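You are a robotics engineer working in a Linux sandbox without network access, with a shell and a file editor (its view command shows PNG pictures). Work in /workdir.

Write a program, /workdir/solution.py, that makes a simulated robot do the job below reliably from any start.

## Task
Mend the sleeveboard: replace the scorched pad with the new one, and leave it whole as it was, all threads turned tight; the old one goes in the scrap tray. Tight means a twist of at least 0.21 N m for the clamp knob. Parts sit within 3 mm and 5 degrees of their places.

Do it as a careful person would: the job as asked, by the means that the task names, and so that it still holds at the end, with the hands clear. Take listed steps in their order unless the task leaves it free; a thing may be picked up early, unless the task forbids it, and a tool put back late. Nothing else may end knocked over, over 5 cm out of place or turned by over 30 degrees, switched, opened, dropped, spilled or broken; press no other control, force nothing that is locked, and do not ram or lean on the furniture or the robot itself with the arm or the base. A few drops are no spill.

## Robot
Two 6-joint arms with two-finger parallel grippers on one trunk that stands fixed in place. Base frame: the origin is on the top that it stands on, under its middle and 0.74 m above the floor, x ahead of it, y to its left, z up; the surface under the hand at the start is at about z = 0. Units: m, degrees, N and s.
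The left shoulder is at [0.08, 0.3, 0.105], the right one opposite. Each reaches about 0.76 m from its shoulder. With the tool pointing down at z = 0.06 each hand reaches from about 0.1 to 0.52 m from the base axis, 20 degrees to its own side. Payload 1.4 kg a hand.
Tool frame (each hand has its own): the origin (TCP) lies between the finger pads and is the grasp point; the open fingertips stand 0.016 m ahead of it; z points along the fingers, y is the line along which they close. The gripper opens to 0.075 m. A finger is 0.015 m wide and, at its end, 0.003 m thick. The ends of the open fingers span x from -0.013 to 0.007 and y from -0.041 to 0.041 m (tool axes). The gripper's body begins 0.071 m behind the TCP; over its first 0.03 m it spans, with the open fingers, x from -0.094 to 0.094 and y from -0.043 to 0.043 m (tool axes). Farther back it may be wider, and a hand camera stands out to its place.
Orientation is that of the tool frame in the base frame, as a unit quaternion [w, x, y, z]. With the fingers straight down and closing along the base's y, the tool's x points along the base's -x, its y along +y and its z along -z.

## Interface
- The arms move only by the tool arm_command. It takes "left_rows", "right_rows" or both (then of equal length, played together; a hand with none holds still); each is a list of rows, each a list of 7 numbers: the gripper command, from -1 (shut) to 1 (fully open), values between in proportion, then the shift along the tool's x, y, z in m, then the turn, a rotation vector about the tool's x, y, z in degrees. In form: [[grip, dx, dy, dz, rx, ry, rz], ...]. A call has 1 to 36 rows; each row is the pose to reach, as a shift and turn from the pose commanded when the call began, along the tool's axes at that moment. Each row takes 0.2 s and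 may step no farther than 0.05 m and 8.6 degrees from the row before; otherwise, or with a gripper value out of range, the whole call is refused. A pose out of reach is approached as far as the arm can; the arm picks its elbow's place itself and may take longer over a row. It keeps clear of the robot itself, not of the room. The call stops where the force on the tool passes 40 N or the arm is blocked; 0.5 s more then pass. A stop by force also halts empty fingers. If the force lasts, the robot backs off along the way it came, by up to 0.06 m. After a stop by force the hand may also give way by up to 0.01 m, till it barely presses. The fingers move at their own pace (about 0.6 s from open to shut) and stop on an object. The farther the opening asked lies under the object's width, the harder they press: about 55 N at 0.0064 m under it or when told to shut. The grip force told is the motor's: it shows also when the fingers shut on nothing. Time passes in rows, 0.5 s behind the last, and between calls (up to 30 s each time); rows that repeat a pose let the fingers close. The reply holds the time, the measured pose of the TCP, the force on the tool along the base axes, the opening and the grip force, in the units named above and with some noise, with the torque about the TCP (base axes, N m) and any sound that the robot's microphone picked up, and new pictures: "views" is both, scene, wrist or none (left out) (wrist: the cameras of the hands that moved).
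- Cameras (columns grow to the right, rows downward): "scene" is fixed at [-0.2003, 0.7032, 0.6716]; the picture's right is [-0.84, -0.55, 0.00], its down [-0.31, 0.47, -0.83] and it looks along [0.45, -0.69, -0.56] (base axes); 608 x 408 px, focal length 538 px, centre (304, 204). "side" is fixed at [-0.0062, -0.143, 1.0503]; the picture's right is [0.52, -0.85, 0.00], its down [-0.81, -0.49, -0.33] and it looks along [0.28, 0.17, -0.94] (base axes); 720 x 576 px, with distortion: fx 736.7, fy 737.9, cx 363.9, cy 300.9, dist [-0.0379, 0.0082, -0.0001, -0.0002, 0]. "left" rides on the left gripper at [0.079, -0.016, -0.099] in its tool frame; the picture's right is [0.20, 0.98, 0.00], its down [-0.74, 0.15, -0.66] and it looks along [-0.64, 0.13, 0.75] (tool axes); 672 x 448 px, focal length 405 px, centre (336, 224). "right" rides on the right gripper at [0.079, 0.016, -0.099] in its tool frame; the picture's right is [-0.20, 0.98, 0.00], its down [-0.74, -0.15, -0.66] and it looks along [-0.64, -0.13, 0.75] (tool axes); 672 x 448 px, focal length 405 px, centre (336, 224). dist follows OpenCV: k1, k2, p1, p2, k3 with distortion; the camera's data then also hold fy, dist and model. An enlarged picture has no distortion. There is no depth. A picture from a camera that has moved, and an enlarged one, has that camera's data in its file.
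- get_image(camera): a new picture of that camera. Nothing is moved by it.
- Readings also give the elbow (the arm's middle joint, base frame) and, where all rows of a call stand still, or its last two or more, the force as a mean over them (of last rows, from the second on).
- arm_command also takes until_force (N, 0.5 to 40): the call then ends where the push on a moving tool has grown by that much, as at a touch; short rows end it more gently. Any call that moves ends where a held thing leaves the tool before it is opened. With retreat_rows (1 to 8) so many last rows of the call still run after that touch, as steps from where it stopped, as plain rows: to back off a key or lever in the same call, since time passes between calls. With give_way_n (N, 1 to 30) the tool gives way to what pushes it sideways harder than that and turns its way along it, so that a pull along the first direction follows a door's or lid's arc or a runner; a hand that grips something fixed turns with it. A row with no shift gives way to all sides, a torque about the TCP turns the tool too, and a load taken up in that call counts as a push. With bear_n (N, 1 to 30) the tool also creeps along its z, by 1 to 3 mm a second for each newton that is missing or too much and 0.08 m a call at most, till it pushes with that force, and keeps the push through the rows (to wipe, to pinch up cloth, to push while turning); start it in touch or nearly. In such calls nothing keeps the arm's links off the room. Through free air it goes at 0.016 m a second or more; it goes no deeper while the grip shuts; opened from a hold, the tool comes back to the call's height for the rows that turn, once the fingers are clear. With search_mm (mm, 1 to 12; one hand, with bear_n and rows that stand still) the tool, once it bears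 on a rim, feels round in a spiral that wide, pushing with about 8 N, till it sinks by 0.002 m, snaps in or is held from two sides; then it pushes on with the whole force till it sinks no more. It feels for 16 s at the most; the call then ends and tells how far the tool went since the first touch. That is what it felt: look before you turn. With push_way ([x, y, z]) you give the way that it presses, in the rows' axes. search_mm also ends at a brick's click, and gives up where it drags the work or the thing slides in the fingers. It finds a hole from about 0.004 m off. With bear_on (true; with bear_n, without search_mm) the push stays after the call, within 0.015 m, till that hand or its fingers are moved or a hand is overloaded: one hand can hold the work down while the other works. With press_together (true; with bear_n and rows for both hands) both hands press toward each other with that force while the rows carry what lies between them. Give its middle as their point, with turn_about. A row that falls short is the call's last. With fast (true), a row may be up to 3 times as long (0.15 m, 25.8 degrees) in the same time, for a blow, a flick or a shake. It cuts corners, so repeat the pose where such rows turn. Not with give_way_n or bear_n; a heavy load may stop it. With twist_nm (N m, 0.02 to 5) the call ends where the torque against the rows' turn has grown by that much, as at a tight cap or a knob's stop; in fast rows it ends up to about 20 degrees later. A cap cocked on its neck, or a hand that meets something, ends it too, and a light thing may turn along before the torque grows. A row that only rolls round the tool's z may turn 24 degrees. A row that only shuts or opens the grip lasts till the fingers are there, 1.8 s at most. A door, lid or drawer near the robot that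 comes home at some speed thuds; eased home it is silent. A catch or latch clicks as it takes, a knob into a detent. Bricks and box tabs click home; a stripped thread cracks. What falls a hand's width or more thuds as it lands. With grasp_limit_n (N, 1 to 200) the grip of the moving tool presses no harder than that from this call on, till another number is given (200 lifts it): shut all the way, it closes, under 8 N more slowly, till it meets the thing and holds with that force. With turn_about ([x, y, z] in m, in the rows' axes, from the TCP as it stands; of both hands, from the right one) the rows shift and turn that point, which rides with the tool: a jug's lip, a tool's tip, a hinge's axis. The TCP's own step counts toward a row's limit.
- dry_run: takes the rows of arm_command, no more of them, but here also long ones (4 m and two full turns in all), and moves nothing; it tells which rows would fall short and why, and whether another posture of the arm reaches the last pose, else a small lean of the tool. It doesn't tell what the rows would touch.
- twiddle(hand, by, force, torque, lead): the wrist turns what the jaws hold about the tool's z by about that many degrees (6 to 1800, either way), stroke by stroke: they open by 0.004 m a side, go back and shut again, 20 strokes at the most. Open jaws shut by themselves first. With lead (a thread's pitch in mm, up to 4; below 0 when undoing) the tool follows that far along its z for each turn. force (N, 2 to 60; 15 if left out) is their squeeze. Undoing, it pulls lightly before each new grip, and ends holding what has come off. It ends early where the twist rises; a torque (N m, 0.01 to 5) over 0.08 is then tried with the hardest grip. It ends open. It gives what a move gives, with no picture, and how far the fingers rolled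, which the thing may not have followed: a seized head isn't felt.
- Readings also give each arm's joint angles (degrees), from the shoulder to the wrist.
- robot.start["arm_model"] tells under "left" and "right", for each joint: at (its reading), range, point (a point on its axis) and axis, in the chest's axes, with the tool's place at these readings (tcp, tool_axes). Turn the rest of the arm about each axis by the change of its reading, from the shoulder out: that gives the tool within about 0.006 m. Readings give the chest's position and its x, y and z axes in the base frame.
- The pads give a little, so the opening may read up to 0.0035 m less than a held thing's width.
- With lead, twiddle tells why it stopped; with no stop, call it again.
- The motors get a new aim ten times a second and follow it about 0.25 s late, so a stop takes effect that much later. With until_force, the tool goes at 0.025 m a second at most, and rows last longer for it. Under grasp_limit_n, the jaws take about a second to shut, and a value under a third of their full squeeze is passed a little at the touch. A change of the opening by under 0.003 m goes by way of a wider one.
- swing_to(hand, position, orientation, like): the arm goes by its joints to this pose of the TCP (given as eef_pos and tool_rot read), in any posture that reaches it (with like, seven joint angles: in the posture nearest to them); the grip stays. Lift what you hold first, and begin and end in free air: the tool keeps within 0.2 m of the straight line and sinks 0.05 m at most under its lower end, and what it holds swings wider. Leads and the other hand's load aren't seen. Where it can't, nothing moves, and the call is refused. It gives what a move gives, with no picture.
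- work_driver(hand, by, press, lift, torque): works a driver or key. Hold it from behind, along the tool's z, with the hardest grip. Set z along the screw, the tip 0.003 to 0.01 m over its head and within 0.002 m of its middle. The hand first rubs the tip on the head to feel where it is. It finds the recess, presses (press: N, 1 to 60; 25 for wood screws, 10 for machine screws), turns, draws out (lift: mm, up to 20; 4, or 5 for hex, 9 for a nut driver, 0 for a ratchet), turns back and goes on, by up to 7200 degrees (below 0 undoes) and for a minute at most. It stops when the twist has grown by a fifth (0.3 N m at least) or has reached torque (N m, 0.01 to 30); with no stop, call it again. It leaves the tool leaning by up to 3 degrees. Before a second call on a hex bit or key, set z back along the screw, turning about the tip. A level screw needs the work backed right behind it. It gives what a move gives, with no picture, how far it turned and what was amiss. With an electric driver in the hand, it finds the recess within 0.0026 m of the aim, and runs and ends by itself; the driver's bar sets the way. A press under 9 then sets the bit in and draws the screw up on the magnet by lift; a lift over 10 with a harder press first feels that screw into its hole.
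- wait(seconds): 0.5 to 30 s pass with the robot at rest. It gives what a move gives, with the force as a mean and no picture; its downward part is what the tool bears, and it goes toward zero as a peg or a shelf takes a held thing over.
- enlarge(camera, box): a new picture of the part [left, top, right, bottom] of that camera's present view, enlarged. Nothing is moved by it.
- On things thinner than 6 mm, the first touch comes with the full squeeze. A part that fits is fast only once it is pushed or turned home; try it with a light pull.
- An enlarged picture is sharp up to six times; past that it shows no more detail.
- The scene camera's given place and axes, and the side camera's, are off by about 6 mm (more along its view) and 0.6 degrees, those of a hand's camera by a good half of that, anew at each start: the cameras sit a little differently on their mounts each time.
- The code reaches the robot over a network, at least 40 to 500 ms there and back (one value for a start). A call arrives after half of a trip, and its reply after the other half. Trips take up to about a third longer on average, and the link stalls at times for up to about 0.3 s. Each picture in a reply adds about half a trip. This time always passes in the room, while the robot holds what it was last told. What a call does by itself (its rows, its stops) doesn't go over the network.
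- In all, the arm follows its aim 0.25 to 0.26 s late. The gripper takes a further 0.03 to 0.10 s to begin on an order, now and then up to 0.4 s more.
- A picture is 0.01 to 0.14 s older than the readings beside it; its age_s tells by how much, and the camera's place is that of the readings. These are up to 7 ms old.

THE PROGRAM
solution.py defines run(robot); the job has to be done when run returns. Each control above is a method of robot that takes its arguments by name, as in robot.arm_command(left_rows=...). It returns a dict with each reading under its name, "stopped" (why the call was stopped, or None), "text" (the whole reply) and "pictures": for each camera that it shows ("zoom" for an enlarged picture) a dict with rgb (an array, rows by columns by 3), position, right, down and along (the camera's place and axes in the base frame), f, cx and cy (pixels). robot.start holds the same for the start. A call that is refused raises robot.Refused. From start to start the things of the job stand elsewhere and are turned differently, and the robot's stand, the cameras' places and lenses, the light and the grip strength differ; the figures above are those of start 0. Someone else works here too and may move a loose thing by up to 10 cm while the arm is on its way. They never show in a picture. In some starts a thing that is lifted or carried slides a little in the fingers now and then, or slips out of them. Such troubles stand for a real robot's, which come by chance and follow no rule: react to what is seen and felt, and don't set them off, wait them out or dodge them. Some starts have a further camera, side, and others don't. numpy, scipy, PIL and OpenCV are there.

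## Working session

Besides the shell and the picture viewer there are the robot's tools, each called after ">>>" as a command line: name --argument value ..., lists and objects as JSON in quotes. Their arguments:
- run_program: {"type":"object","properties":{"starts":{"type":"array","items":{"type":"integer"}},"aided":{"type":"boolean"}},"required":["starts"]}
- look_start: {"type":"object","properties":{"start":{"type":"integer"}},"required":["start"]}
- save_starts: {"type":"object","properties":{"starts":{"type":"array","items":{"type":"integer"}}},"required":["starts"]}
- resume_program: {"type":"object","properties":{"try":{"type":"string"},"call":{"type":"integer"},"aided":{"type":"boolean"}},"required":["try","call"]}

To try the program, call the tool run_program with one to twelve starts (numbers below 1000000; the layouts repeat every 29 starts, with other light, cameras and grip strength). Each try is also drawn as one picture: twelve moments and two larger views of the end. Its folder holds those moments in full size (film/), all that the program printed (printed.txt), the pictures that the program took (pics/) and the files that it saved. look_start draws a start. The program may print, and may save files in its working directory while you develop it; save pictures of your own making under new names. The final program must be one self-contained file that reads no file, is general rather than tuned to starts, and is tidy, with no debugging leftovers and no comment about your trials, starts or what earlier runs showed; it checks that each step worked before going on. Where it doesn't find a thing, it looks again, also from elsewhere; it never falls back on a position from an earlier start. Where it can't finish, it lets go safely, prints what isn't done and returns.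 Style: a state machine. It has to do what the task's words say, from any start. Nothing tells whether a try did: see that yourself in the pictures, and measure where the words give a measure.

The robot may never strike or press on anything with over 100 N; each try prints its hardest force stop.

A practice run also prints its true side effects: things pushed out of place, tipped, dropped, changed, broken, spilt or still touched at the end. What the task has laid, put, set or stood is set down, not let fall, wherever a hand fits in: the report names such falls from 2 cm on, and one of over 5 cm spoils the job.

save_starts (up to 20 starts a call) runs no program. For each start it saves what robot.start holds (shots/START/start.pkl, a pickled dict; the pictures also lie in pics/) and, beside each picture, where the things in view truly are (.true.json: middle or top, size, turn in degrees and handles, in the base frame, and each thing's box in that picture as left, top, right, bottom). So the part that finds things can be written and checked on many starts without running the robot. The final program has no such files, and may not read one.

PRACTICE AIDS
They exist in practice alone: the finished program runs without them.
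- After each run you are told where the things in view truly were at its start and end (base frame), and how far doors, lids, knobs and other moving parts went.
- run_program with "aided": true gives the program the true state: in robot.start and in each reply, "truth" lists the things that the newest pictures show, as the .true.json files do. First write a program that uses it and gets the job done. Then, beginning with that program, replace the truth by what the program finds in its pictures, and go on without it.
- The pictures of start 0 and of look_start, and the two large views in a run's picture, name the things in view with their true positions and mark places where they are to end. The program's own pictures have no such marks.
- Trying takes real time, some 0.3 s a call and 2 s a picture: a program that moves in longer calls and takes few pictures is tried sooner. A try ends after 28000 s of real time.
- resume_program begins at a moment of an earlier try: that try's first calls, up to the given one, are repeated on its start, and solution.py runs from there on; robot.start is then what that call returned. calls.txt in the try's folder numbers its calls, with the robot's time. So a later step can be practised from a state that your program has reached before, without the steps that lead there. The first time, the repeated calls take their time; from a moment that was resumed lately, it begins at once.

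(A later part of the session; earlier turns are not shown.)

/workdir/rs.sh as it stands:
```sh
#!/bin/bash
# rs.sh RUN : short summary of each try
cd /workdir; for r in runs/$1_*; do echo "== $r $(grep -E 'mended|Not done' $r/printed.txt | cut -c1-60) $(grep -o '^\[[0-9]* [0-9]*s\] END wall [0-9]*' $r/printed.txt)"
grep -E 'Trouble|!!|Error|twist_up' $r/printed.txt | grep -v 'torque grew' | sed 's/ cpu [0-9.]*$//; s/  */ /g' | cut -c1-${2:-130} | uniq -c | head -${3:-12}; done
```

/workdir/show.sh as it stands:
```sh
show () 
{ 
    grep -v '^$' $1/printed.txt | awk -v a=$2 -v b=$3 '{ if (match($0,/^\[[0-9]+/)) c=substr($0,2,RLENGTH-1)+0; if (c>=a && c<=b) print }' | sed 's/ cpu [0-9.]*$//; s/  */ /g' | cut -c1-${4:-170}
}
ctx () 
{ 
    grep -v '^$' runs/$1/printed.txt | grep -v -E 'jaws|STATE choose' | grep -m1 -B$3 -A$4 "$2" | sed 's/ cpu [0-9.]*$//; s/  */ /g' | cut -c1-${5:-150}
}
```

>>> run_program --starts '[106,107,108,110,111,112,113,114,115,118,121,130]' --aided true

```text
start 106: the program ran to its end; ended at 1891 s after 791 calls; force stops 0; side effects: none; picture: runs/022_start106/film.png
truly, at the start (base frame, m): sleeveboard frame middle [0.167, -0.02, 0.06], turned -74.0 degrees; new pad middle [0.32, 0.313, 0.008], turned -152.0 degrees; clamp plate middle [0.194, -0.117, 0.107], turned -74.0 degrees; clamp knob middle [0.186, -0.088, 0.122], turned -74.0 degrees; clamp knob middle [0.202, -0.146, 0.122], turned -74.0 degrees; scorched pad middle [0.168, -0.023, 0.093], turned -74.0 degrees; scrap tray top [0.408, -0.107, 0.004], turned -97.0 degrees; scrap tray middle [0.408, -0.107, 0.013], turned -97.0 degrees; insulating board middle [0.414, -0.484, 0.014], turned -90.0 degrees; mica sheet middle [0.336, -0.493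, 0.014], turned -90.0 degrees; plate rest middle [0.373, -0.511, 0.006], turned -90.0 degrees; heating element middle [0.492, -0.493, 0.045], turned -90.0 degrees; pressure plate middle [0.258, -0.484, 0.021], turned -90.0 degrees; sleeveboard leaflet middle [0.633, 0.131, 0.133], turned -85.0 degrees
truly, at the end (base frame, m): sleeveboard frame middle [0.168, -0.021, 0.06], turned -75.0 degrees; new pad middle [0.169, -0.024, 0.093], turned -75.0 degrees; clamp plate middle [0.195, -0.117, 0.107], turned -75.0 degrees; clamp knob middle [0.187, -0.088, 0.122], turned 13.0 degrees; clamp knob middle [0.203, -0.146, 0.122], turned 105.0 degrees; scorched pad middle [0.407, -0.108, 0.012], turned -98.0 degrees; scrap tray top [0.408, -0.107, 0.004], turned -97.0 degrees; pressure plate middle [0.258, -0.484, 0.021], turned -90.0 degrees; mica sheet middle [0.336, -0.493, 0.014], turned -90.0 degrees; plate rest middle [0.373, -0.511, 0.006], turned -90.0 degrees; insulating board middle [0.414, -0.484, 0.014], turned -90.0 degrees; heating element middle [0.492, -0.493, 0.045], turned -90.0 degrees; brass thumb nut middle [0.4, -0.66, 0.017], turned -90.0 degrees; ceramic sleeve middle [0.456, -0.66, 0.03], turned -90.0 degrees; ceramic sleeve middle [0.456, -0.705, 0.03], turned -90.0 degrees; soleplate middle [0.283, -0.755, 0.04], turned -90.0 degrees

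start 107: the program ran to its end; ended at 1634 s after 796 calls; force stops 0; side effects: none; picture: runs/022_start107/film.png
truly, at the start (base frame, m): sleeveboard frame middle [0.259, 0.063, 0.06], turned -109.0 degrees; new pad middle [0.415, 0.261, 0.008], turned -86.0 degrees; clamp plate middle [0.227, -0.032, 0.107], turned -109.0 degrees; clamp knob middle [0.236, -0.004, 0.122], turned -109.0 degrees; clamp knob middle [0.217, -0.06, 0.122], turned -109.0 degrees; scorched pad middle [0.258, 0.06, 0.093], turned -109.0 degrees; scrap tray top [0.426, -0.12, 0.004], turned -90.0 degrees; scrap tray middle [0.426, -0.12, 0.013], turned -90.0 degrees; insulating board middle [0.414, -0.484, 0.014], turned -90.0 degrees; mica sheet middle [0.336, -0.493, 0.014], turned -90.0 degrees; plate rest middle [0.373, -0.511, 0.006], turned -90.0 degrees; heating element middle [0.492, -0.493, 0.045], turned -90.0 degrees; pressure plate middle [0.258, -0.484, 0.021], turned -90.0 degrees; sleeveboard leaflet middle [0.608, 0.064, 0.133], turned -91.0 degrees; ceramic sleeve middle [0.456, -0.66, 0.03], turned -90.0 degrees
truly, at the end (base frame, m): sleeveboard frame middle [0.259, 0.062, 0.06], turned -109.0 degrees; new pad middle [0.258, 0.061, 0.093], turned -109.0 degrees; clamp plate middle [0.227, -0.032, 0.107], turned -109.0 degrees; clamp knob middle [0.236, -0.004, 0.122], turned -114.0 degrees; clamp knob middle [0.217, -0.061, 0.122], turned 62.0 degrees; scorched pad middle [0.426, -0.122, 0.012], turned -90.0 degrees; scrap tray top [0.426, -0.12, 0.004], turned -90.0 degrees; pressure plate middle [0.258, -0.484, 0.021], turned -90.0 degrees; mica sheet middle [0.336, -0.493, 0.014], turned -90.0 degrees; plate rest middle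 [0.373, -0.511, 0.006], turned -90.0 degrees; insulating board middle [0.414, -0.484, 0.014], turned -90.0 degrees; heating element middle [0.492, -0.493, 0.045], turned -90.0 degrees; brass thumb nut middle [0.4, -0.66, 0.017], turned -90.0 degrees; ceramic sleeve middle [0.456, -0.66, 0.03], turned -90.0 degrees; ceramic sleeve middle [0.456, -0.705, 0.03], turned -90.0 degrees; soleplate middle [0.283, -0.755, 0.04], turned -90.0 degrees

start 108: the program ran to its end; ended at 8569 s after 4146 calls; force stops 0; side effects: none; picture: runs/022_start108/film.png
truly, at the start (base frame, m): sleeveboard frame middle [0.181, 0.04, 0.06], turned -66.0 degrees; new pad middle [0.412, 0.276, 0.008], turned -119.0 degrees; clamp plate middle [0.221, -0.051, 0.107], turned -66.0 degrees; clamp knob middle [0.209, -0.024, 0.122], turned -66.0 degrees; clamp knob middle [0.233, -0.079, 0.122], turned -66.0 degrees; scorched pad middle [0.182, 0.038, 0.093], turned -66.0 degrees; scrap tray top [0.405, -0.081, 0.004], turned -91.0 degrees; insulating board middle [0.414, -0.434, 0.014], turned -90.0 degrees; mica sheet middle [0.336, -0.443, 0.014], turned -90.0 degrees; plate rest middle [0.373, -0.461, 0.006], turned -90.0 degrees; heating element middle [0.492, -0.443, 0.045], turned -90.0 degrees; pressure plate middle [0.258, -0.434, 0.021], turned -90.0 degrees; scrap tray middle [0.405, -0.081, 0.013], turned -91.0 degrees; brass thumb nut middle [0.4, -0.61, 0.017], turned -90.0 degrees; ceramic sleeve middle [0.456, -0.61, 0.03], turned -90.0 degrees; sleeveboard leaflet middle [0.629, 0.031, 0.133], turned -91.0 degrees
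truly, at the end (base frame, m): sleeveboard frame middle [0.182, 0.04, 0.06], turned -67.0 degrees; new pad middle [0.183, 0.037, 0.093], turned -66.0 degrees; clamp plate middle [0.222, -0.052, 0.107], turned -66.0 degrees; clamp knob middle [0.21, -0.024, 0.122], turned 179.0 degrees; clamp knob middle [0.234, -0.079, 0.122], turned -179.0 degrees; scorched pad middle [0.404, -0.082, 0.012], turned -92.0 degrees; scrap tray top [0.405, -0.081, 0.004], turned -91.0 degrees; pressure plate middle [0.258, -0.434, 0.021], turned -90.0 degrees; mica sheet middle [0.336, -0.443, 0.014], turned -90.0 degrees; plate rest middle [0.373, -0.461, 0.006], turned -90.0 degrees; insulating board middle [0.414, -0.434, 0.014], turned -90.0 degrees; brass thumb nut middle [0.4, -0.61, 0.017], turned -90.0 degrees; heating element middle [0.492, -0.443, 0.045], turned -90.0 degrees; ceramic sleeve middle [0.456, -0.61, 0.03], turned -90.0 degrees; soleplate middle [0.283, -0.705, 0.04], turned -90.0 degrees; ceramic sleeve middle [0.456, -0.655, 0.03], turned -90.0 degrees

start 110: the program ran to its end; ended at 1624 s after 769 calls; force stops 0; side effects: none; picture: runs/022_start110/film.png
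truly, at the start (base frame, m): sleeveboard frame middle [0.151, 0.035, 0.06], turned -90.0 degrees; new pad middle [0.257, 0.477, 0.008], turned 80.0 degrees; clamp plate middle [0.151, -0.065, 0.107], turned -90.0 degrees; clamp knob middle [0.151, -0.035, 0.122], turned -90.0 degrees; clamp knob middle [0.151, -0.095, 0.122], turned -90.0 degrees; scorched pad middle [0.151, 0.032, 0.093], turned -90.0 degrees; scrap tray top [0.358, -0.085, 0.004], turned -89.0 degrees; insulating board middle [0.364, -0.384, 0.014], turned -90.0 degrees; heating element middle [0.442, -0.393, 0.045], turned -90.0 degrees; plate rest middle [0.323, -0.411, 0.006], turned -90.0 degrees; mica sheet middle [0.286, -0.393, 0.014], turned -90.0 degrees; pressure plate middle [0.208, -0.384, 0.021], turned -90.0 degrees; sleeveboard leaflet middle [0.589, 0.147, 0.133], turned -92.0 degrees; scrap tray middle [0.358, -0.085, 0.013], turned -89.0 degrees; ceramic sleeve middle [0.406, -0.56, 0.03], turned -90.0 degrees; brass thumb nut middle [0.35, -0.56, 0.017], turned -90.0 degrees
truly, at the end (base frame, m): sleeveboard frame middle [0.151, 0.034, 0.06], turned -90.0 degrees; new pad middle [0.152, 0.032, 0.093], turned -90.0 degrees; clamp plate middle [0.151, -0.066, 0.107], turned -90.0 degrees; clamp knob middle [0.151, -0.036, 0.122], turned -33.0 degrees; clamp knob middle [0.151, -0.096, 0.122], turned 34.0 degrees; scorched pad middle [0.358, -0.086, 0.012], turned -90.0 degrees; pressure plate middle [0.208, -0.384, 0.021], turned -90.0 degrees; mica sheet middle [0.286, -0.393, 0.014], turned -90.0 degrees; plate rest middle [0.323, -0.411, 0.006], turned -90.0 degrees; insulating board middle [0.364, -0.384, 0.014], turned -90.0 degrees; brass thumb nut middle [0.35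, -0.56, 0.017], turned -90.0 degrees; heating element middle [0.442, -0.393, 0.045], turned -90.0 degrees; ceramic sleeve middle [0.406, -0.56, 0.03], turned -90.0 degrees; ceramic sleeve middle [0.406, -0.605, 0.03], turned -90.0 degrees; soleplate middle [0.233, -0.655, 0.04], turned -90.0 degrees; parts board middle [0.378, -0.66, 0.012], turned -90.0 degrees

start 111: the program ran to its end; ended at 1733 s after 776 calls; force stops 0; side effects: none; picture: runs/022_start111/film.png
truly, at the start (base frame, m): sleeveboard frame middle [0.182, 0.047, 0.06], turned -115.0 degrees; new pad middle [0.347, 0.283, 0.008], turned -91.0 degrees; clamp plate middle [0.14, -0.043, 0.107], turned -115.0 degrees; clamp knob middle [0.153, -0.016, 0.122], turned -115.0 degrees; clamp knob middle [0.127, -0.071, 0.122], turned -115.0 degrees; scorched pad middle [0.181, 0.045, 0.093], turned -115.0 degrees; insulating board middle [0.364, -0.434, 0.014], turned -90.0 degrees; heating element middle [0.442, -0.443, 0.045], turned -90.0 degrees; scrap tray middle [0.391, -0.125, 0.013], turned -100.0 degrees; plate rest middle [0.323, -0.461, 0.006], turned -90.0 degrees; mica sheet middle [0.286, -0.443, 0.014], turned -90.0 degrees; pressure plate middle [0.208, -0.434, 0.021], turned -90.0 degrees; sleeveboard leaflet middle [0.601, 0.126, 0.133], turned -90.0 degrees; ceramic sleeve middle [0.406, -0.61, 0.03], turned -90.0 degrees; brass thumb nut middle [0.35, -0.61, 0.017], turned -90.0 degrees; ceramic sleeve middle [0.406, -0.655, 0.03], turned -90.0 degrees
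truly, at the end (base frame, m): sleeveboard frame middle [0.183, 0.047, 0.06], turned -115.0 degrees; new pad middle [0.183, 0.045, 0.093], turned -115.0 degrees; clamp plate middle [0.141, -0.043, 0.107], turned -115.0 degrees; clamp knob middle [0.153, -0.017, 0.122], turned -68.0 degrees; clamp knob middle [0.127, -0.071, 0.122], turned -65.0 degrees; scorched pad middle [0.392, -0.124, 0.012], turned -100.0 degrees; scrap tray top [0.391, -0.125, 0.004], turned -100.0 degrees; pressure plate middle [0.208, -0.434, 0.021], turned -90.0 degrees; mica sheet middle [0.286, -0.443, 0.014], turned -90.0 degrees; plate rest middle [0.323, -0.461, 0.006], turned -90.0 degrees; insulating board middle [0.364, -0.434, 0.014], turned -90.0 degrees; heating element middle [0.442, -0.443, 0.045], turned -90.0 degrees; brass thumb nut middle [0.35, -0.61, 0.017], turned -90.0 degrees; ceramic sleeve middle [0.406, -0.61, 0.03], turned -90.0 degrees; ceramic sleeve middle [0.406, -0.655, 0.03], turned -90.0 degrees; soleplate middle [0.233, -0.705, 0.04], turned -90.0 degrees

start 112: the program ran to its end; ended at 1667 s after 769 calls; force stops 0; side effects: none; picture: runs/022_start112/film.png
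truly, at the start (base frame, m): sleeveboard frame middle [0.219, -0.041, 0.06], turned -79.0 degrees; new pad middle [0.436, 0.235, 0.008], turned 79.0 degrees; clamp plate middle [0.239, -0.139, 0.107], turned -79.0 degrees; clamp knob middle [0.233, -0.109, 0.122], turned -79.0 degrees; clamp knob middle [0.245, -0.168, 0.122], turned -79.0 degrees; scorched pad middle [0.22, -0.043, 0.093], turned -79.0 degrees; scrap tray top [0.39, -0.271, 0.004], turned -85.0 degrees; scrap tray middle [0.39, -0.271, 0.013], turned -85.0 degrees; insulating board middle [0.414, -0.584, 0.014], turned -90.0 degrees; mica sheet middle [0.336, -0.593, 0.014], turned -90.0 degrees; plate rest middle [0.373, -0.611, 0.006], turned -90.0 degrees; heating element middle [0.492, -0.593, 0.045], turned -90.0 degrees; pressure plate middle [0.258, -0.584, 0.021], turned -90.0 degrees; sleeveboard leaflet middle [0.617, 0.013, 0.133], turned -89.0 degrees
truly, at the end (base frame, m): sleeveboard frame middle [0.22, -0.041, 0.06], turned -79.0 degrees; new pad middle [0.219, -0.043, 0.093], turned -79.0 degrees; clamp plate middle [0.238, -0.14, 0.107], turned -79.0 degrees; clamp knob middle [0.233, -0.109, 0.122], turned -43.0 degrees; clamp knob middle [0.245, -0.168, 0.122], turned -104.0 degrees; scorched pad middle [0.389, -0.272, 0.012], turned -86.0 degrees; scrap tray top [0.39, -0.271, 0.004], turned -85.0 degrees; pressure plate middle [0.258, -0.584, 0.021], turned -90.0 degrees; mica sheet middle [0.336, -0.593, 0.014], turned -90.0 degrees; scrap tray middle [0.39, -0.271, 0.013], turned -85.0 degrees; plate rest middle [0.373, -0.611, 0.006], turned -90.0 degrees; insulating board middle [0.414, -0.584, 0.014], turned -90.0 degrees; heating element middle [0.492, -0.593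, 0.045], turned -90.0 degrees; brass thumb nut middle [0.4, -0.76, 0.017], turned -90.0 degrees; ceramic sleeve middle [0.456, -0.76, 0.03], turned -90.0 degrees

start 113: the program ran to its end; ended at 1614 s after 742 calls; force stops 0; side effects: none; picture: runs/022_start113/film.png
truly, at the start (base frame, m): sleeveboard frame middle [0.242, -0.067, 0.06], turned -70.0 degrees; new pad middle [0.278, 0.215, 0.008], turned 13.0 degrees; clamp plate middle [0.276, -0.161, 0.107], turned -70.0 degrees; clamp knob middle [0.266, -0.133, 0.122], turned -70.0 degrees; clamp knob middle [0.287, -0.189, 0.122], turned -70.0 degrees; scorched pad middle [0.243, -0.07, 0.093], turned -70.0 degrees; scrap tray top [0.434, -0.105, 0.004], turned -93.0 degrees; insulating board middle [0.414, -0.484, 0.014], turned -90.0 degrees; scrap tray middle [0.434, -0.105, 0.013], turned -93.0 degrees; mica sheet middle [0.336, -0.493, 0.014], turned -90.0 degrees; plate rest middle [0.373, -0.511, 0.006], turned -90.0 degrees; heating element middle [0.492, -0.493, 0.045], turned -90.0 degrees; pressure plate middle [0.258, -0.484, 0.021], turned -90.0 degrees; sleeveboard leaflet middle [0.632, 0.044, 0.133], turned -91.0 degrees; brass thumb nut middle [0.4, -0.66, 0.017], turned -90.0 degrees; ceramic sleeve middle [0.456, -0.66, 0.03], turned -90.0 degrees
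truly, at the end (base frame, m): sleeveboard frame middle [0.242, -0.067, 0.06], turned -70.0 degrees; new pad middle [0.243, -0.07, 0.093], turned -70.0 degrees; clamp plate middle [0.276, -0.161, 0.107], turned -70.0 degrees; clamp knob middle [0.266, -0.133, 0.122], turned -17.0 degrees; clamp knob middle [0.287, -0.189, 0.122], turned 20.0 degrees; scorched pad middle [0.434, -0.107, 0.012], turned -94.0 degrees; scrap tray top [0.434, -0.105, 0.004], turned -93.0 degrees; pressure plate middle [0.258, -0.484, 0.021], turned -90.0 degrees; mica sheet middle [0.336, -0.493, 0.014], turned -90.0 degrees; plate rest middle [0.373, -0.511, 0.006], turned -90.0 degrees; insulating board middle [0.414, -0.484, 0.014], turned -90.0 degrees; heating element middle [0.492, -0.493, 0.045], turned -90.0 degrees; brass thumb nut middle [0.4, -0.66, 0.017], turned -90.0 degrees; ceramic sleeve middle [0.456, -0.66, 0.03], turned -90.0 degrees; ceramic sleeve middle [0.456, -0.705, 0.03], turned -90.0 degrees; soleplate middle [0.283, -0.755, 0.04], turned -90.0 degrees

start 114: the program ran to its end; ended at 1893 s after 883 calls; force stops 0; side effects: none; picture: runs/022_start114/film.png
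truly, at the start (base frame, m): sleeveboard frame middle [0.193, -0.073, 0.06], turned -101.0 degrees; new pad middle [0.479, 0.181, 0.008], turned 90.0 degrees; clamp plate middle [0.174, -0.171, 0.107], turned -101.0 degrees; clamp knob middle [0.18, -0.141, 0.122], turned -101.0 degrees; clamp knob middle [0.168, -0.2, 0.122], turned -101.0 degrees; scorched pad middle [0.193, -0.075, 0.093], turned -101.0 degrees; scrap tray top [0.351, -0.092, 0.004], turned -94.0 degrees; scrap tray middle [0.351, -0.092, 0.013], turned -94.0 degrees; sleeveboard leaflet middle [0.634, -0.124, 0.133], turned -88.0 degrees; insulating board middle [0.414, -0.584, 0.014], turned -90.0 degrees; mica sheet middle [0.336, -0.593, 0.014], turned -90.0 degrees; plate rest middle [0.373, -0.611, 0.006], turned -90.0 degrees; heating element middle [0.492, -0.593, 0.045], turned -90.0 degrees; pressure plate middle [0.258, -0.584, 0.021], turned -90.0 degrees
truly, at the end (base frame, m): sleeveboard frame middle [0.193, -0.072, 0.06], turned -101.0 degrees; new pad middle [0.193, -0.075, 0.093], turned -101.0 degrees; clamp plate middle [0.174, -0.17, 0.107], turned -101.0 degrees; clamp knob middle [0.18, -0.141, 0.122], turned 24.0 degrees; clamp knob middle [0.168, -0.2, 0.122], turned -47.0 degrees; scorched pad middle [0.35, -0.094, 0.012], turned -94.0 degrees; scrap tray top [0.351, -0.092, 0.004], turned -94.0 degrees; pressure plate middle [0.258, -0.584, 0.021], turned -90.0 degrees; mica sheet middle [0.336, -0.593, 0.014], turned -90.0 degrees; plate rest middle [0.373, -0.611, 0.006], turned -90.0 degrees; insulating board middle [0.414, -0.584, 0.014], turned -90.0 degrees; heating element middle [0.492, -0.593, 0.045], turned -90.0 degrees; scrap tray middle [0.351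, -0.092, 0.013], turned -94.0 degrees

start 115: the program ran to its end; ended at 2116 s after 1028 calls; force stops 0; side effects: none; picture: runs/022_start115/film.png
truly, at the start (base frame, m): sleeveboard frame middle [0.199, 0.058, 0.06], turned -55.0 degrees; new pad middle [0.255, 0.45, 0.008], turned 72.0 degrees; clamp plate middle [0.256, -0.023, 0.107], turned -55.0 degrees; clamp knob middle [0.239, 0.001, 0.122], turned -55.0 degrees; clamp knob middle [0.274, -0.048, 0.122], turned -55.0 degrees; scorched pad middle [0.2, 0.056, 0.093], turned -55.0 degrees; scrap tray top [0.413, 0.062, 0.004], turned -92.0 degrees; insulating board middle [0.414, -0.284, 0.014], turned -90.0 degrees; plate rest middle [0.373, -0.311, 0.006], turned -90.0 degrees; mica sheet middle [0.336, -0.293, 0.014], turned -90.0 degrees; heating element middle [0.492, -0.293, 0.045], turned -90.0 degrees; pressure plate middle [0.258, -0.284, 0.021], turned -90.0 degrees; brass thumb nut middle [0.4, -0.46, 0.017], turned -90.0 degrees; ceramic sleeve middle [0.456, -0.46, 0.03], turned -90.0 degrees; sleeveboard leaflet middle [0.6, 0.276, 0.133], turned -90.0 degrees; ceramic sleeve middle [0.456, -0.505, 0.03], turned -90.0 degrees
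truly, at the end (base frame, m): sleeveboard frame middle [0.198, 0.058, 0.06], turned -55.0 degrees; new pad middle [0.199, 0.057, 0.093], turned -55.0 degrees; clamp plate middle [0.255, -0.023, 0.107], turned -55.0 degrees; clamp knob middle [0.239, 0.001, 0.122], turned 5.0 degrees; clamp knob middle [0.273, -0.048, 0.122], turned -17.0 degrees; scorched pad middle [0.414, 0.06, 0.012], turned 88.0 degrees; scrap tray top [0.413, 0.062, 0.004], turned -92.0 degrees; pressure plate middle [0.258, -0.284, 0.021], turned -90.0 degrees; mica sheet middle [0.336, -0.293, 0.014], turned -90.0 degrees; brass thumb nut middle [0.4, -0.46, 0.017], turned -90.0 degrees; soleplate middle [0.283, -0.555, 0.04], turned -90.0 degrees; plate rest middle [0.373, -0.311, 0.006], turned -90.0 degrees; insulating board middle [0.414, -0.284, 0.014], turned -90.0 degrees; ceramic sleeve middle [0.456, -0.46, 0.03], turned -90.0 degrees; ceramic sleeve middle [0.456, -0.505, 0.03], turned -90.0 degrees; parts board middle [0.428, -0.56, 0.012], turned -90.0 degrees

start 118: the program ran to its end; ended at 1520 s after 733 calls; force stops 0; side effects: none; picture: runs/022_start118/film.png
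truly, at the start (base frame, m): sleeveboard frame middle [0.17, 0.008, 0.06], turned -115.0 degrees; new pad middle [0.316, 0.298, 0.008], turned 17.0 degrees; clamp plate middle [0.128, -0.082, 0.107], turned -115.0 degrees; clamp knob middle [0.14, -0.055, 0.122], turned -115.0 degrees; clamp knob middle [0.115, -0.11, 0.122], turned -115.0 degrees; scorched pad middle [0.169, 0.006, 0.093], turned -115.0 degrees; scrap tray top [0.403, 0.009, 0.004], turned -78.0 degrees; insulating board middle [0.414, -0.434, 0.014], turned -90.0 degrees; mica sheet middle [0.336, -0.443, 0.014], turned -90.0 degrees; plate rest middle [0.373, -0.461, 0.006], turned -90.0 degrees; heating element middle [0.492, -0.443, 0.045], turned -90.0 degrees; pressure plate middle [0.258, -0.434, 0.021], turned -90.0 degrees; sleeveboard leaflet middle [0.633, 0.129, 0.133], turned -89.0 degrees; scrap tray middle [0.403, 0.009, 0.013], turned -78.0 degrees; brass thumb nut middle [0.4, -0.61, 0.017], turned -90.0 degrees; ceramic sleeve middle [0.456, -0.61, 0.03], turned -90.0 degrees
truly, at the end (base frame, m): sleeveboard frame middle [0.17, 0.008, 0.06], turned -115.0 degrees; new pad middle [0.17, 0.006, 0.093], turned -115.0 degrees; clamp plate middle [0.128, -0.083, 0.107], turned -115.0 degrees; clamp knob middle [0.14, -0.055, 0.122], turned -22.0 degrees; clamp knob middle [0.115, -0.11, 0.122], turned -33.0 degrees; scorched pad middle [0.403, 0.008, 0.012], turned -78.0 degrees; scrap tray top [0.403, 0.009, 0.004], turned -78.0 degrees; pressure plate middle [0.258, -0.434, 0.021], turned -90.0 degrees; mica sheet middle [0.336, -0.443, 0.014], turned -90.0 degrees; plate rest middle [0.373, -0.461, 0.006], turned -90.0 degrees; insulating board middle [0.414, -0.434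, 0.014], turned -90.0 degrees; brass thumb nut middle [0.4, -0.61, 0.017], turned -90.0 degrees; heating element middle [0.492, -0.443, 0.045], turned -90.0 degrees; ceramic sleeve middle [0.456, -0.61, 0.03], turned -90.0 degrees; soleplate middle [0.283, -0.705, 0.04], turned -90.0 degrees; ceramic sleeve middle [0.456, -0.655, 0.03], turned -90.0 degrees

start 121: the program ran to its end; ended at 2014 s after 877 calls; force stops 0; side effects: none; picture: runs/022_start121/film.png
truly, at the start (base frame, m): sleeveboard frame middle [0.204, -0.076, 0.06], turned -94.0 degrees; new pad middle [0.365, 0.352, 0.008], turned 8.0 degrees; clamp plate middle [0.197, -0.176, 0.107], turned -94.0 degrees; clamp knob middle [0.199, -0.146, 0.122], turned -94.0 degrees; clamp knob middle [0.194, -0.206, 0.122], turned -94.0 degrees; scorched pad middle [0.204, -0.079, 0.093], turned -94.0 degrees; scrap tray top [0.439, -0.121, 0.004], turned -80.0 degrees; scrap tray middle [0.439, -0.121, 0.013], turned -80.0 degrees; insulating board middle [0.414, -0.484, 0.014], turned -90.0 degrees; mica sheet middle [0.336, -0.493, 0.014], turned -90.0 degrees; plate rest middle [0.373, -0.511, 0.006], turned -90.0 degrees; heating element middle [0.492, -0.493, 0.045], turned -90.0 degrees; pressure plate middle [0.258, -0.484, 0.021], turned -90.0 degrees; sleeveboard leaflet middle [0.643, 0.065, 0.133], turned -91.0 degrees; brass thumb nut middle [0.4, -0.66, 0.017], turned -90.0 degrees; ceramic sleeve middle [0.456, -0.66, 0.03], turned -90.0 degrees
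truly, at the end (base frame, m): sleeveboard frame middle [0.201, -0.077, 0.06], turned -96.0 degrees; new pad middle [0.202, -0.079, 0.093], turned -96.0 degrees; clamp plate middle [0.192, -0.177, 0.107], turned -96.0 degrees; clamp knob middle [0.194, -0.146, 0.122], turned -6.0 degrees; clamp knob middle [0.188, -0.206, 0.122], turned -65.0 degrees; scorched pad middle [0.442, -0.123, 0.012], turned -80.0 degrees; scrap tray top [0.439, -0.121, 0.004], turned -80.0 degrees; pressure plate middle [0.258, -0.484, 0.021], turned -90.0 degrees; mica sheet middle [0.336, -0.493, 0.014], turned -90.0 degrees; plate rest middle [0.373, -0.511, 0.006], turned -90.0 degrees; insulating board middle [0.414, -0.484, 0.014], turned -90.0 degrees; heating element middle [0.492, -0.493, 0.045], turned -90.0 degrees; brass thumb nut middle [0.4, -0.66, 0.017], turned -90.0 degrees; ceramic sleeve middle [0.456, -0.66, 0.03], turned -90.0 degrees; ceramic sleeve middle [0.456, -0.705, 0.03], turned -90.0 degrees; soleplate middle [0.283, -0.755, 0.04], turned -90.0 degrees

start 130: the program ran to its end; ended at 1876 s after 819 calls; force stops 0; side effects: none; picture: runs/022_start130/film.png
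truly, at the start (base frame, m): sleeveboard frame middle [0.286, -0.073, 0.06], turned -89.0 degrees; new pad middle [0.298, 0.278, 0.008], turned 25.0 degrees; clamp plate middle [0.288, -0.173, 0.107], turned -89.0 degrees; clamp knob middle [0.288, -0.143, 0.122], turned -89.0 degrees; clamp knob middle [0.289, -0.203, 0.122], turned -89.0 degrees; scorched pad middle [0.286, -0.075, 0.093], turned -89.0 degrees; scrap tray top [0.431, -0.029, 0.004], turned -85.0 degrees; insulating board middle [0.414, -0.484, 0.014], turned -90.0 degrees; mica sheet middle [0.336, -0.493, 0.014], turned -90.0 degrees; plate rest middle [0.373, -0.511, 0.006], turned -90.0 degrees; heating element middle [0.492, -0.493, 0.045], turned -90.0 degrees; pressure plate middle [0.258, -0.484, 0.021], turned -90.0 degrees; scrap tray middle [0.431, -0.029, 0.013], turned -85.0 degrees; sleeveboard leaflet middle [0.641, 0.073, 0.133], turned -92.0 degrees; brass thumb nut middle [0.4, -0.66, 0.017], turned -90.0 degrees; ceramic sleeve middle [0.456, -0.66, 0.03], turned -90.0 degrees
truly, at the end (base frame, m): sleeveboard frame middle [0.286, -0.073, 0.06], turned -89.0 degrees; new pad middle [0.286, -0.076, 0.093], turned -89.0 degrees; clamp plate middle [0.288, -0.172, 0.107], turned -88.0 degrees; clamp knob middle [0.288, -0.143, 0.122], turned -37.0 degrees; clamp knob middle [0.289, -0.203, 0.122], turned -32.0 degrees; scorched pad middle [0.43, -0.029, 0.012], turned -85.0 degrees; scrap tray top [0.429, -0.029, 0.004], turned -85.0 degrees; pressure plate middle [0.258, -0.484, 0.021], turned -90.0 degrees; mica sheet middle [0.336, -0.493, 0.014], turned -90.0 degrees; plate rest middle [0.373, -0.511, 0.006], turned -90.0 degrees; insulating board middle [0.414,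 -0.484, 0.014], turned -90.0 degrees; heating element middle [0.492, -0.493, 0.045], turned -90.0 degrees; brass thumb nut middle [0.4, -0.66, 0.017], turned -90.0 degrees; ceramic sleeve middle [0.456, -0.66, 0.03], turned -90.0 degrees; ceramic sleeve middle [0.456, -0.705, 0.03], turned -90.0 degrees; soleplate middle [0.283, -0.755, 0.04], turned -90.0 degrees
```

```bash
cd /workdir; sed -i "s/grep -E 'Trouble|!!|Error|twist_up'/grep -E 'Trouble|!!|Error|twist_up False'/" rs.sh; ./rs.sh 022 140 7 | cut -c1-150
```

```text
== runs/022_start106 The sleeveboard is mended. [791 1891s] END wall 2117
== runs/022_start107 The sleeveboard is mended. [796 1634s] END wall 2019
== runs/022_start108 The sleeveboard is mended. [4146 8569s] END wall 7458
      1 Trouble: the plate is not in its place.
      1 Trouble: the first knob is not seen where it was.
      2 Trouble: the first knob is nowhere to be seen.
      1 Trouble: the first knob is not seen where it was.
      4 Trouble: the first knob is nowhere to be seen.
      1 Trouble: the first knob is not seen where it was.
      2 Trouble: the first knob is nowhere to be seen.
== runs/022_start110 The sleeveboard is mended. [769 1624s] END wall 1963
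== runs/022_start111 The sleeveboard is mended. [776 1733s] END wall 2028
== runs/022_start112 The sleeveboard is mended. [769 1667s] END wall 1926
== runs/022_start113 The sleeveboard is mended. [742 1614s] END wall 1973
== runs/022_start114 The sleeveboard is mended. [883 1893s] END wall 2275
      1 Trouble: the new pad is not seen where it was.
== runs/022_start115 The sleeveboard is mended. [1028 2116s] END wall 2540
      1 Trouble: the second knob does not lie right in the fingers.
      1 Trouble: the right arm's joints do not go that far.
      2 Trouble: the second knob does not lie right in the fingers.
== runs/022_start118 The sleeveboard is mended. [733 1520s] END wall 1937
== runs/022_start121 The sleeveboard is mended. [877 2014s] END wall 2253
      1 Trouble: the left arm's joints do not go that far.
== runs/022_start130 The sleeveboard is mended. [819 1876s] END wall 2422
```

```bash
cd /workdir && . show.sh; ctx 022_start108 'plate is not in its place' 12 34 140; grep -E 'Trouble' runs/022_start108/printed.txt | uniq -c | head -30
```

```text
[783 1786s] track right frame True 0.73/157 0.73/157 0.73/157 moved 1.0mm 0.3deg err -5.6 -4.1 0.1 yaw 0.5 tilt 0.2/0 3.3s
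[783 1786s] track right second knob True 0.96/56 moved 0.9mm 0.0deg err -5.5 -3.2 -0.3 yaw 0.0 tilt 0.2/0 0.1s
[783 1786s] measure rise 0.00 true [0.122, 0.122]
[783 1786s] STATE inspect wall 2134
[784 1794s] travel right to [356. -87. 116.] off 1.1
[786 1795s] track right tray True 0.97/97 0.98/97 moved 2.3mm 0.3deg err -6.2 -3.4 0.3 yaw -0.5 tilt 0.2/0 0.2s
[788 1797s] track right old pad True 1.00/229 1.00/229 moved 1.0mm 0.3deg err -6.6 -2.6 -0.3 yaw 0.7 tilt 0.1/0 0.4s
[790 1802s] travel right to [ 240. -426. 187.] off 0.7
[791 1808s] travel left to [135. 2. 132.] off 2.4
[793 1809s] track left frame True 0.77/215 0.79/221 0.80/220 moved 2.6mm 0.5deg err -5.6 -3.9 0.1 yaw 0.5 tilt 0.2/0 7.8s
[795 1818s] track left new pad True 0.84/159 moved 0.3mm 0.1deg err -5.9 -3.6 0.4 yaw 0.5 tilt 0.2/0 0.1s
[797 1820s] track left plate True 0.72/81 moved 1.5mm 0.2deg err -7.5 1.2 0.6 yaw 0.7 tilt 0.2/0 0.1s
Trouble: the plate is not in its place.
[797 1820s] STATE recover wall 2170
[802 1827s] STATE search ['plate'] wall 2173
[804 1827s] track scene plate False 0.47/195 0.49/206 moved 0.0mm 0.0deg err 255.0 -18.8 0.0 yaw -63.0 tilt 0.0/0 0.4s
[804 1827s] track side plate True 0.73/137 0.73/137 moved 18.1mm 8.0deg err 262.9 -34.9 -0.2 yaw -54.9 tilt 0.0/0 0.3s
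[804 1827s] find plate True err 262.9 -34.9 -0.2 yaw -54.9 tilt 0.0/0
[805 1838s] travel left to [240. 426. 187.] off 1.6
[806 1842s] travel right to [ 450. -167. 146.] off 1.9
[810 1843s] track right plate False 0.27/156 0.28/138 moved 0.0mm 0.0deg err 262.9 -34.9 -0.2 yaw -54.9 tilt 0.0/0 0.6s
[810 1843s] track side plate True 0.80/157 0.79/156 moved 17.4mm 5.9deg err 263.0 -18.6 0.0 yaw -49.1 tilt 0.1/0 0.3s
[810 1843s] find plate True err 263.0 -18.6 0.0 yaw -49.1 tilt 0.1/0
[811 1856s] travel right to [ 454. -164. 173.] off 2.0
[813 1857s] track right plate False 0.18/170 0.31/173 moved 0.0mm 0.0deg err 263.0 -18.6 0.0 yaw -49.1 tilt 0.1/0 0.4s
[814 1861s] travel right to [ 240. -426. 187.] off 1.5
[815 1865s] travel left to [135. 93. 187.] off 2.3
[819 1867s] track scene plate False 0.42/113 0.44/113 moved 0.0mm 0.0deg err -5.8 -2.4 0.2 yaw 0.6 tilt 0.2/0 0.1s
[819 1867s] track left plate True 0.87/125 0.87/125 moved 0.8mm 0.3deg err -5.8 -2.6 0.2 yaw 0.4 tilt 0.2/0 0.3s
[819 1867s] find plate True err -5.8 -2.6 0.2 yaw 0.4 tilt 0.2/0
[820 1880s] travel left to [240. 426. 187.] off 2.9
[821 1886s] travel right to [226. -73. 166.] off 2.5
[825 1887s] track right plate True 0.59/174 0.59/174 moved 15.8mm 3.0deg err -70.5 131.1 0.1 yaw 4.1 tilt 0.0/0 0.6s
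[825 1887s] track scene plate True 0.73/161 0.76/176 moved 3.1mm 0.3deg err -69.0 129.1 0.0 yaw 3.8 tilt 0.1/0 0.2s
[825 1887s] track side plate True 0.67/153 0.70/150 moved 4.4mm 0.2deg err -68.2 128.6 0.2 yaw 3.6 tilt 0.1/0 0.1s
[825 1887s] find plate True err -68.2 128.6 0.2 yaw 3.6 tilt 0.1/0
[826 1901s] travel right to [ 240. -426. 187.] off 2.3
[827 1908s] travel left to [126. 94. 134.] off 1.9
[829 1909s] track left plate True 0.30/155 0.65/166 moved 11.1mm 2.5deg err -58.3 133.2 0.2 yaw 1.1 tilt 0.1/0 0.4s
[829 1909s] note_support plate None
[829 1909s] STATE undo_knob ['first knob'] wall 2257
[831 1918s] travel left to [240. 426. 187.] off 1.8
[836 1928s] travel right to [203. -26. 158.] off 0.6
[838 1929s] track right frame True 0.84/128 0.84/128 0.84/128 moved 1.2mm 0.3deg err -5.8 -3.4 0.1 yaw 0.5 tilt 0.2/0 4.1s
[838 1929s] track right first knob True 0.71/59 moved 0.4mm 0.0deg err -5.7 -2.5 -0.4 yaw 0.0 tilt 0.2/0 0.1s
[843 1941s] lower right left 0.7 side [0.2 0.4] F [2.4 3. 2.3]
[845 1942s] track right frame True 0.69/174 0.69/174 0.69/174 moved 1.3mm 0.2deg err -5.8 -3.4 0.1 yaw 0.5 tilt 0.2/0 4.4s
      1 Trouble: the plate is not in its place.
      1 Trouble: the first knob is not seen where it was.
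      2 Trouble: the first knob is nowhere to be seen.
      1 Trouble: the first knob is not seen where it was.
      4 Trouble: the first knob is nowhere to be seen.
      1 Trouble: the first knob is not seen where it was.
      2 Trouble: the first knob is nowhere to be seen.
      1 Trouble: the first knob is not seen where it was.
      2 Trouble: the first knob is nowhere to be seen.
      1 Trouble: the first knob is not seen where it was.
      2 Trouble: the first knob is nowhere to be seen.
      1 Trouble: the first knob is not seen where it was.
      2 Trouble: the first knob is nowhere to be seen.
      2 Trouble: the first knob is not seen where it was.
      1 Trouble: the plate is not seen where it was.
```

```bash
cd /workdir && wc -l src/*.py && cat build.sh ed.py rs.sh show.sh
```

```text
   14 src/00_head.py
  209 src/10_geom.py
  205 src/20_vision.py
   58 src/30_chain.py
  113 src/40_world.py
  159 src/50_arm.py
  265 src/60_eyes.py
  293 src/70_plan.py
  265 src/80_hands.py
  178 src/85_knobs.py
  230 src/88_job.py
 1989 total
#!/bin/bash
cd /workdir; cat src/[0-8]*.py > lib.py
def sub(f,a,b):
    f='/workdir/src/'+{p[:2]:p for p in __import__('os').listdir('/workdir/src')}[str(f)]
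    s=open(f).read();assert s.count(a)==1,(f,a,s.count(a));open(f,'w').write(s.replace(a,b))
def between(f,a,z,b):
    "replace from the start of a up to (not including) z"
    f='/workdir/src/'+{p[:2]:p for p in __import__('os').listdir('/workdir/src')}[str(f)]
    s=open(f).read();assert s.count(a)==1,(f,a,s.count(a));i=s.index(a);j=s.index(z,i+1) if z else len(s);open(f,'w').write(s[:i]+b+s[j:])
#!/bin/bash
# rs.sh RUN : short summary of each try
cd /workdir; for r in runs/$1_*; do echo "== $r $(grep -E 'mended|Not done' $r/printed.txt | cut -c1-60) $(grep -o '^\[[0-9]* [0-9]*s\] END wall [0-9]*' $r/printed.txt)"
grep -E 'Trouble|!!|Error|twist_up False' $r/printed.txt | grep -v 'torque grew' | sed 's/ cpu [0-9.]*$//; s/  */ /g' | cut -c1-${2:-130} | uniq -c | head -${3:-12}; done
show () 
{ 
    grep -v '^$' $1/printed.txt | awk -v a=$2 -v b=$3 '{ if (match($0,/^\[[0-9]+/)) c=substr($0,2,RLENGTH-1)+0; if (c>=a && c<=b) print }' | sed 's/ cpu [0-9.]*$//; s/  */ /g' | cut -c1-${4:-170}
}
ctx () 
{ 
    grep -v '^$' runs/$1/printed.txt | grep -v -E 'jaws|STATE choose' | grep -m1 -B$3 -A$4 "$2" | sed 's/ cpu [0-9.]*$//; s/  */ /g' | cut -c1-${5:-150}
}
```

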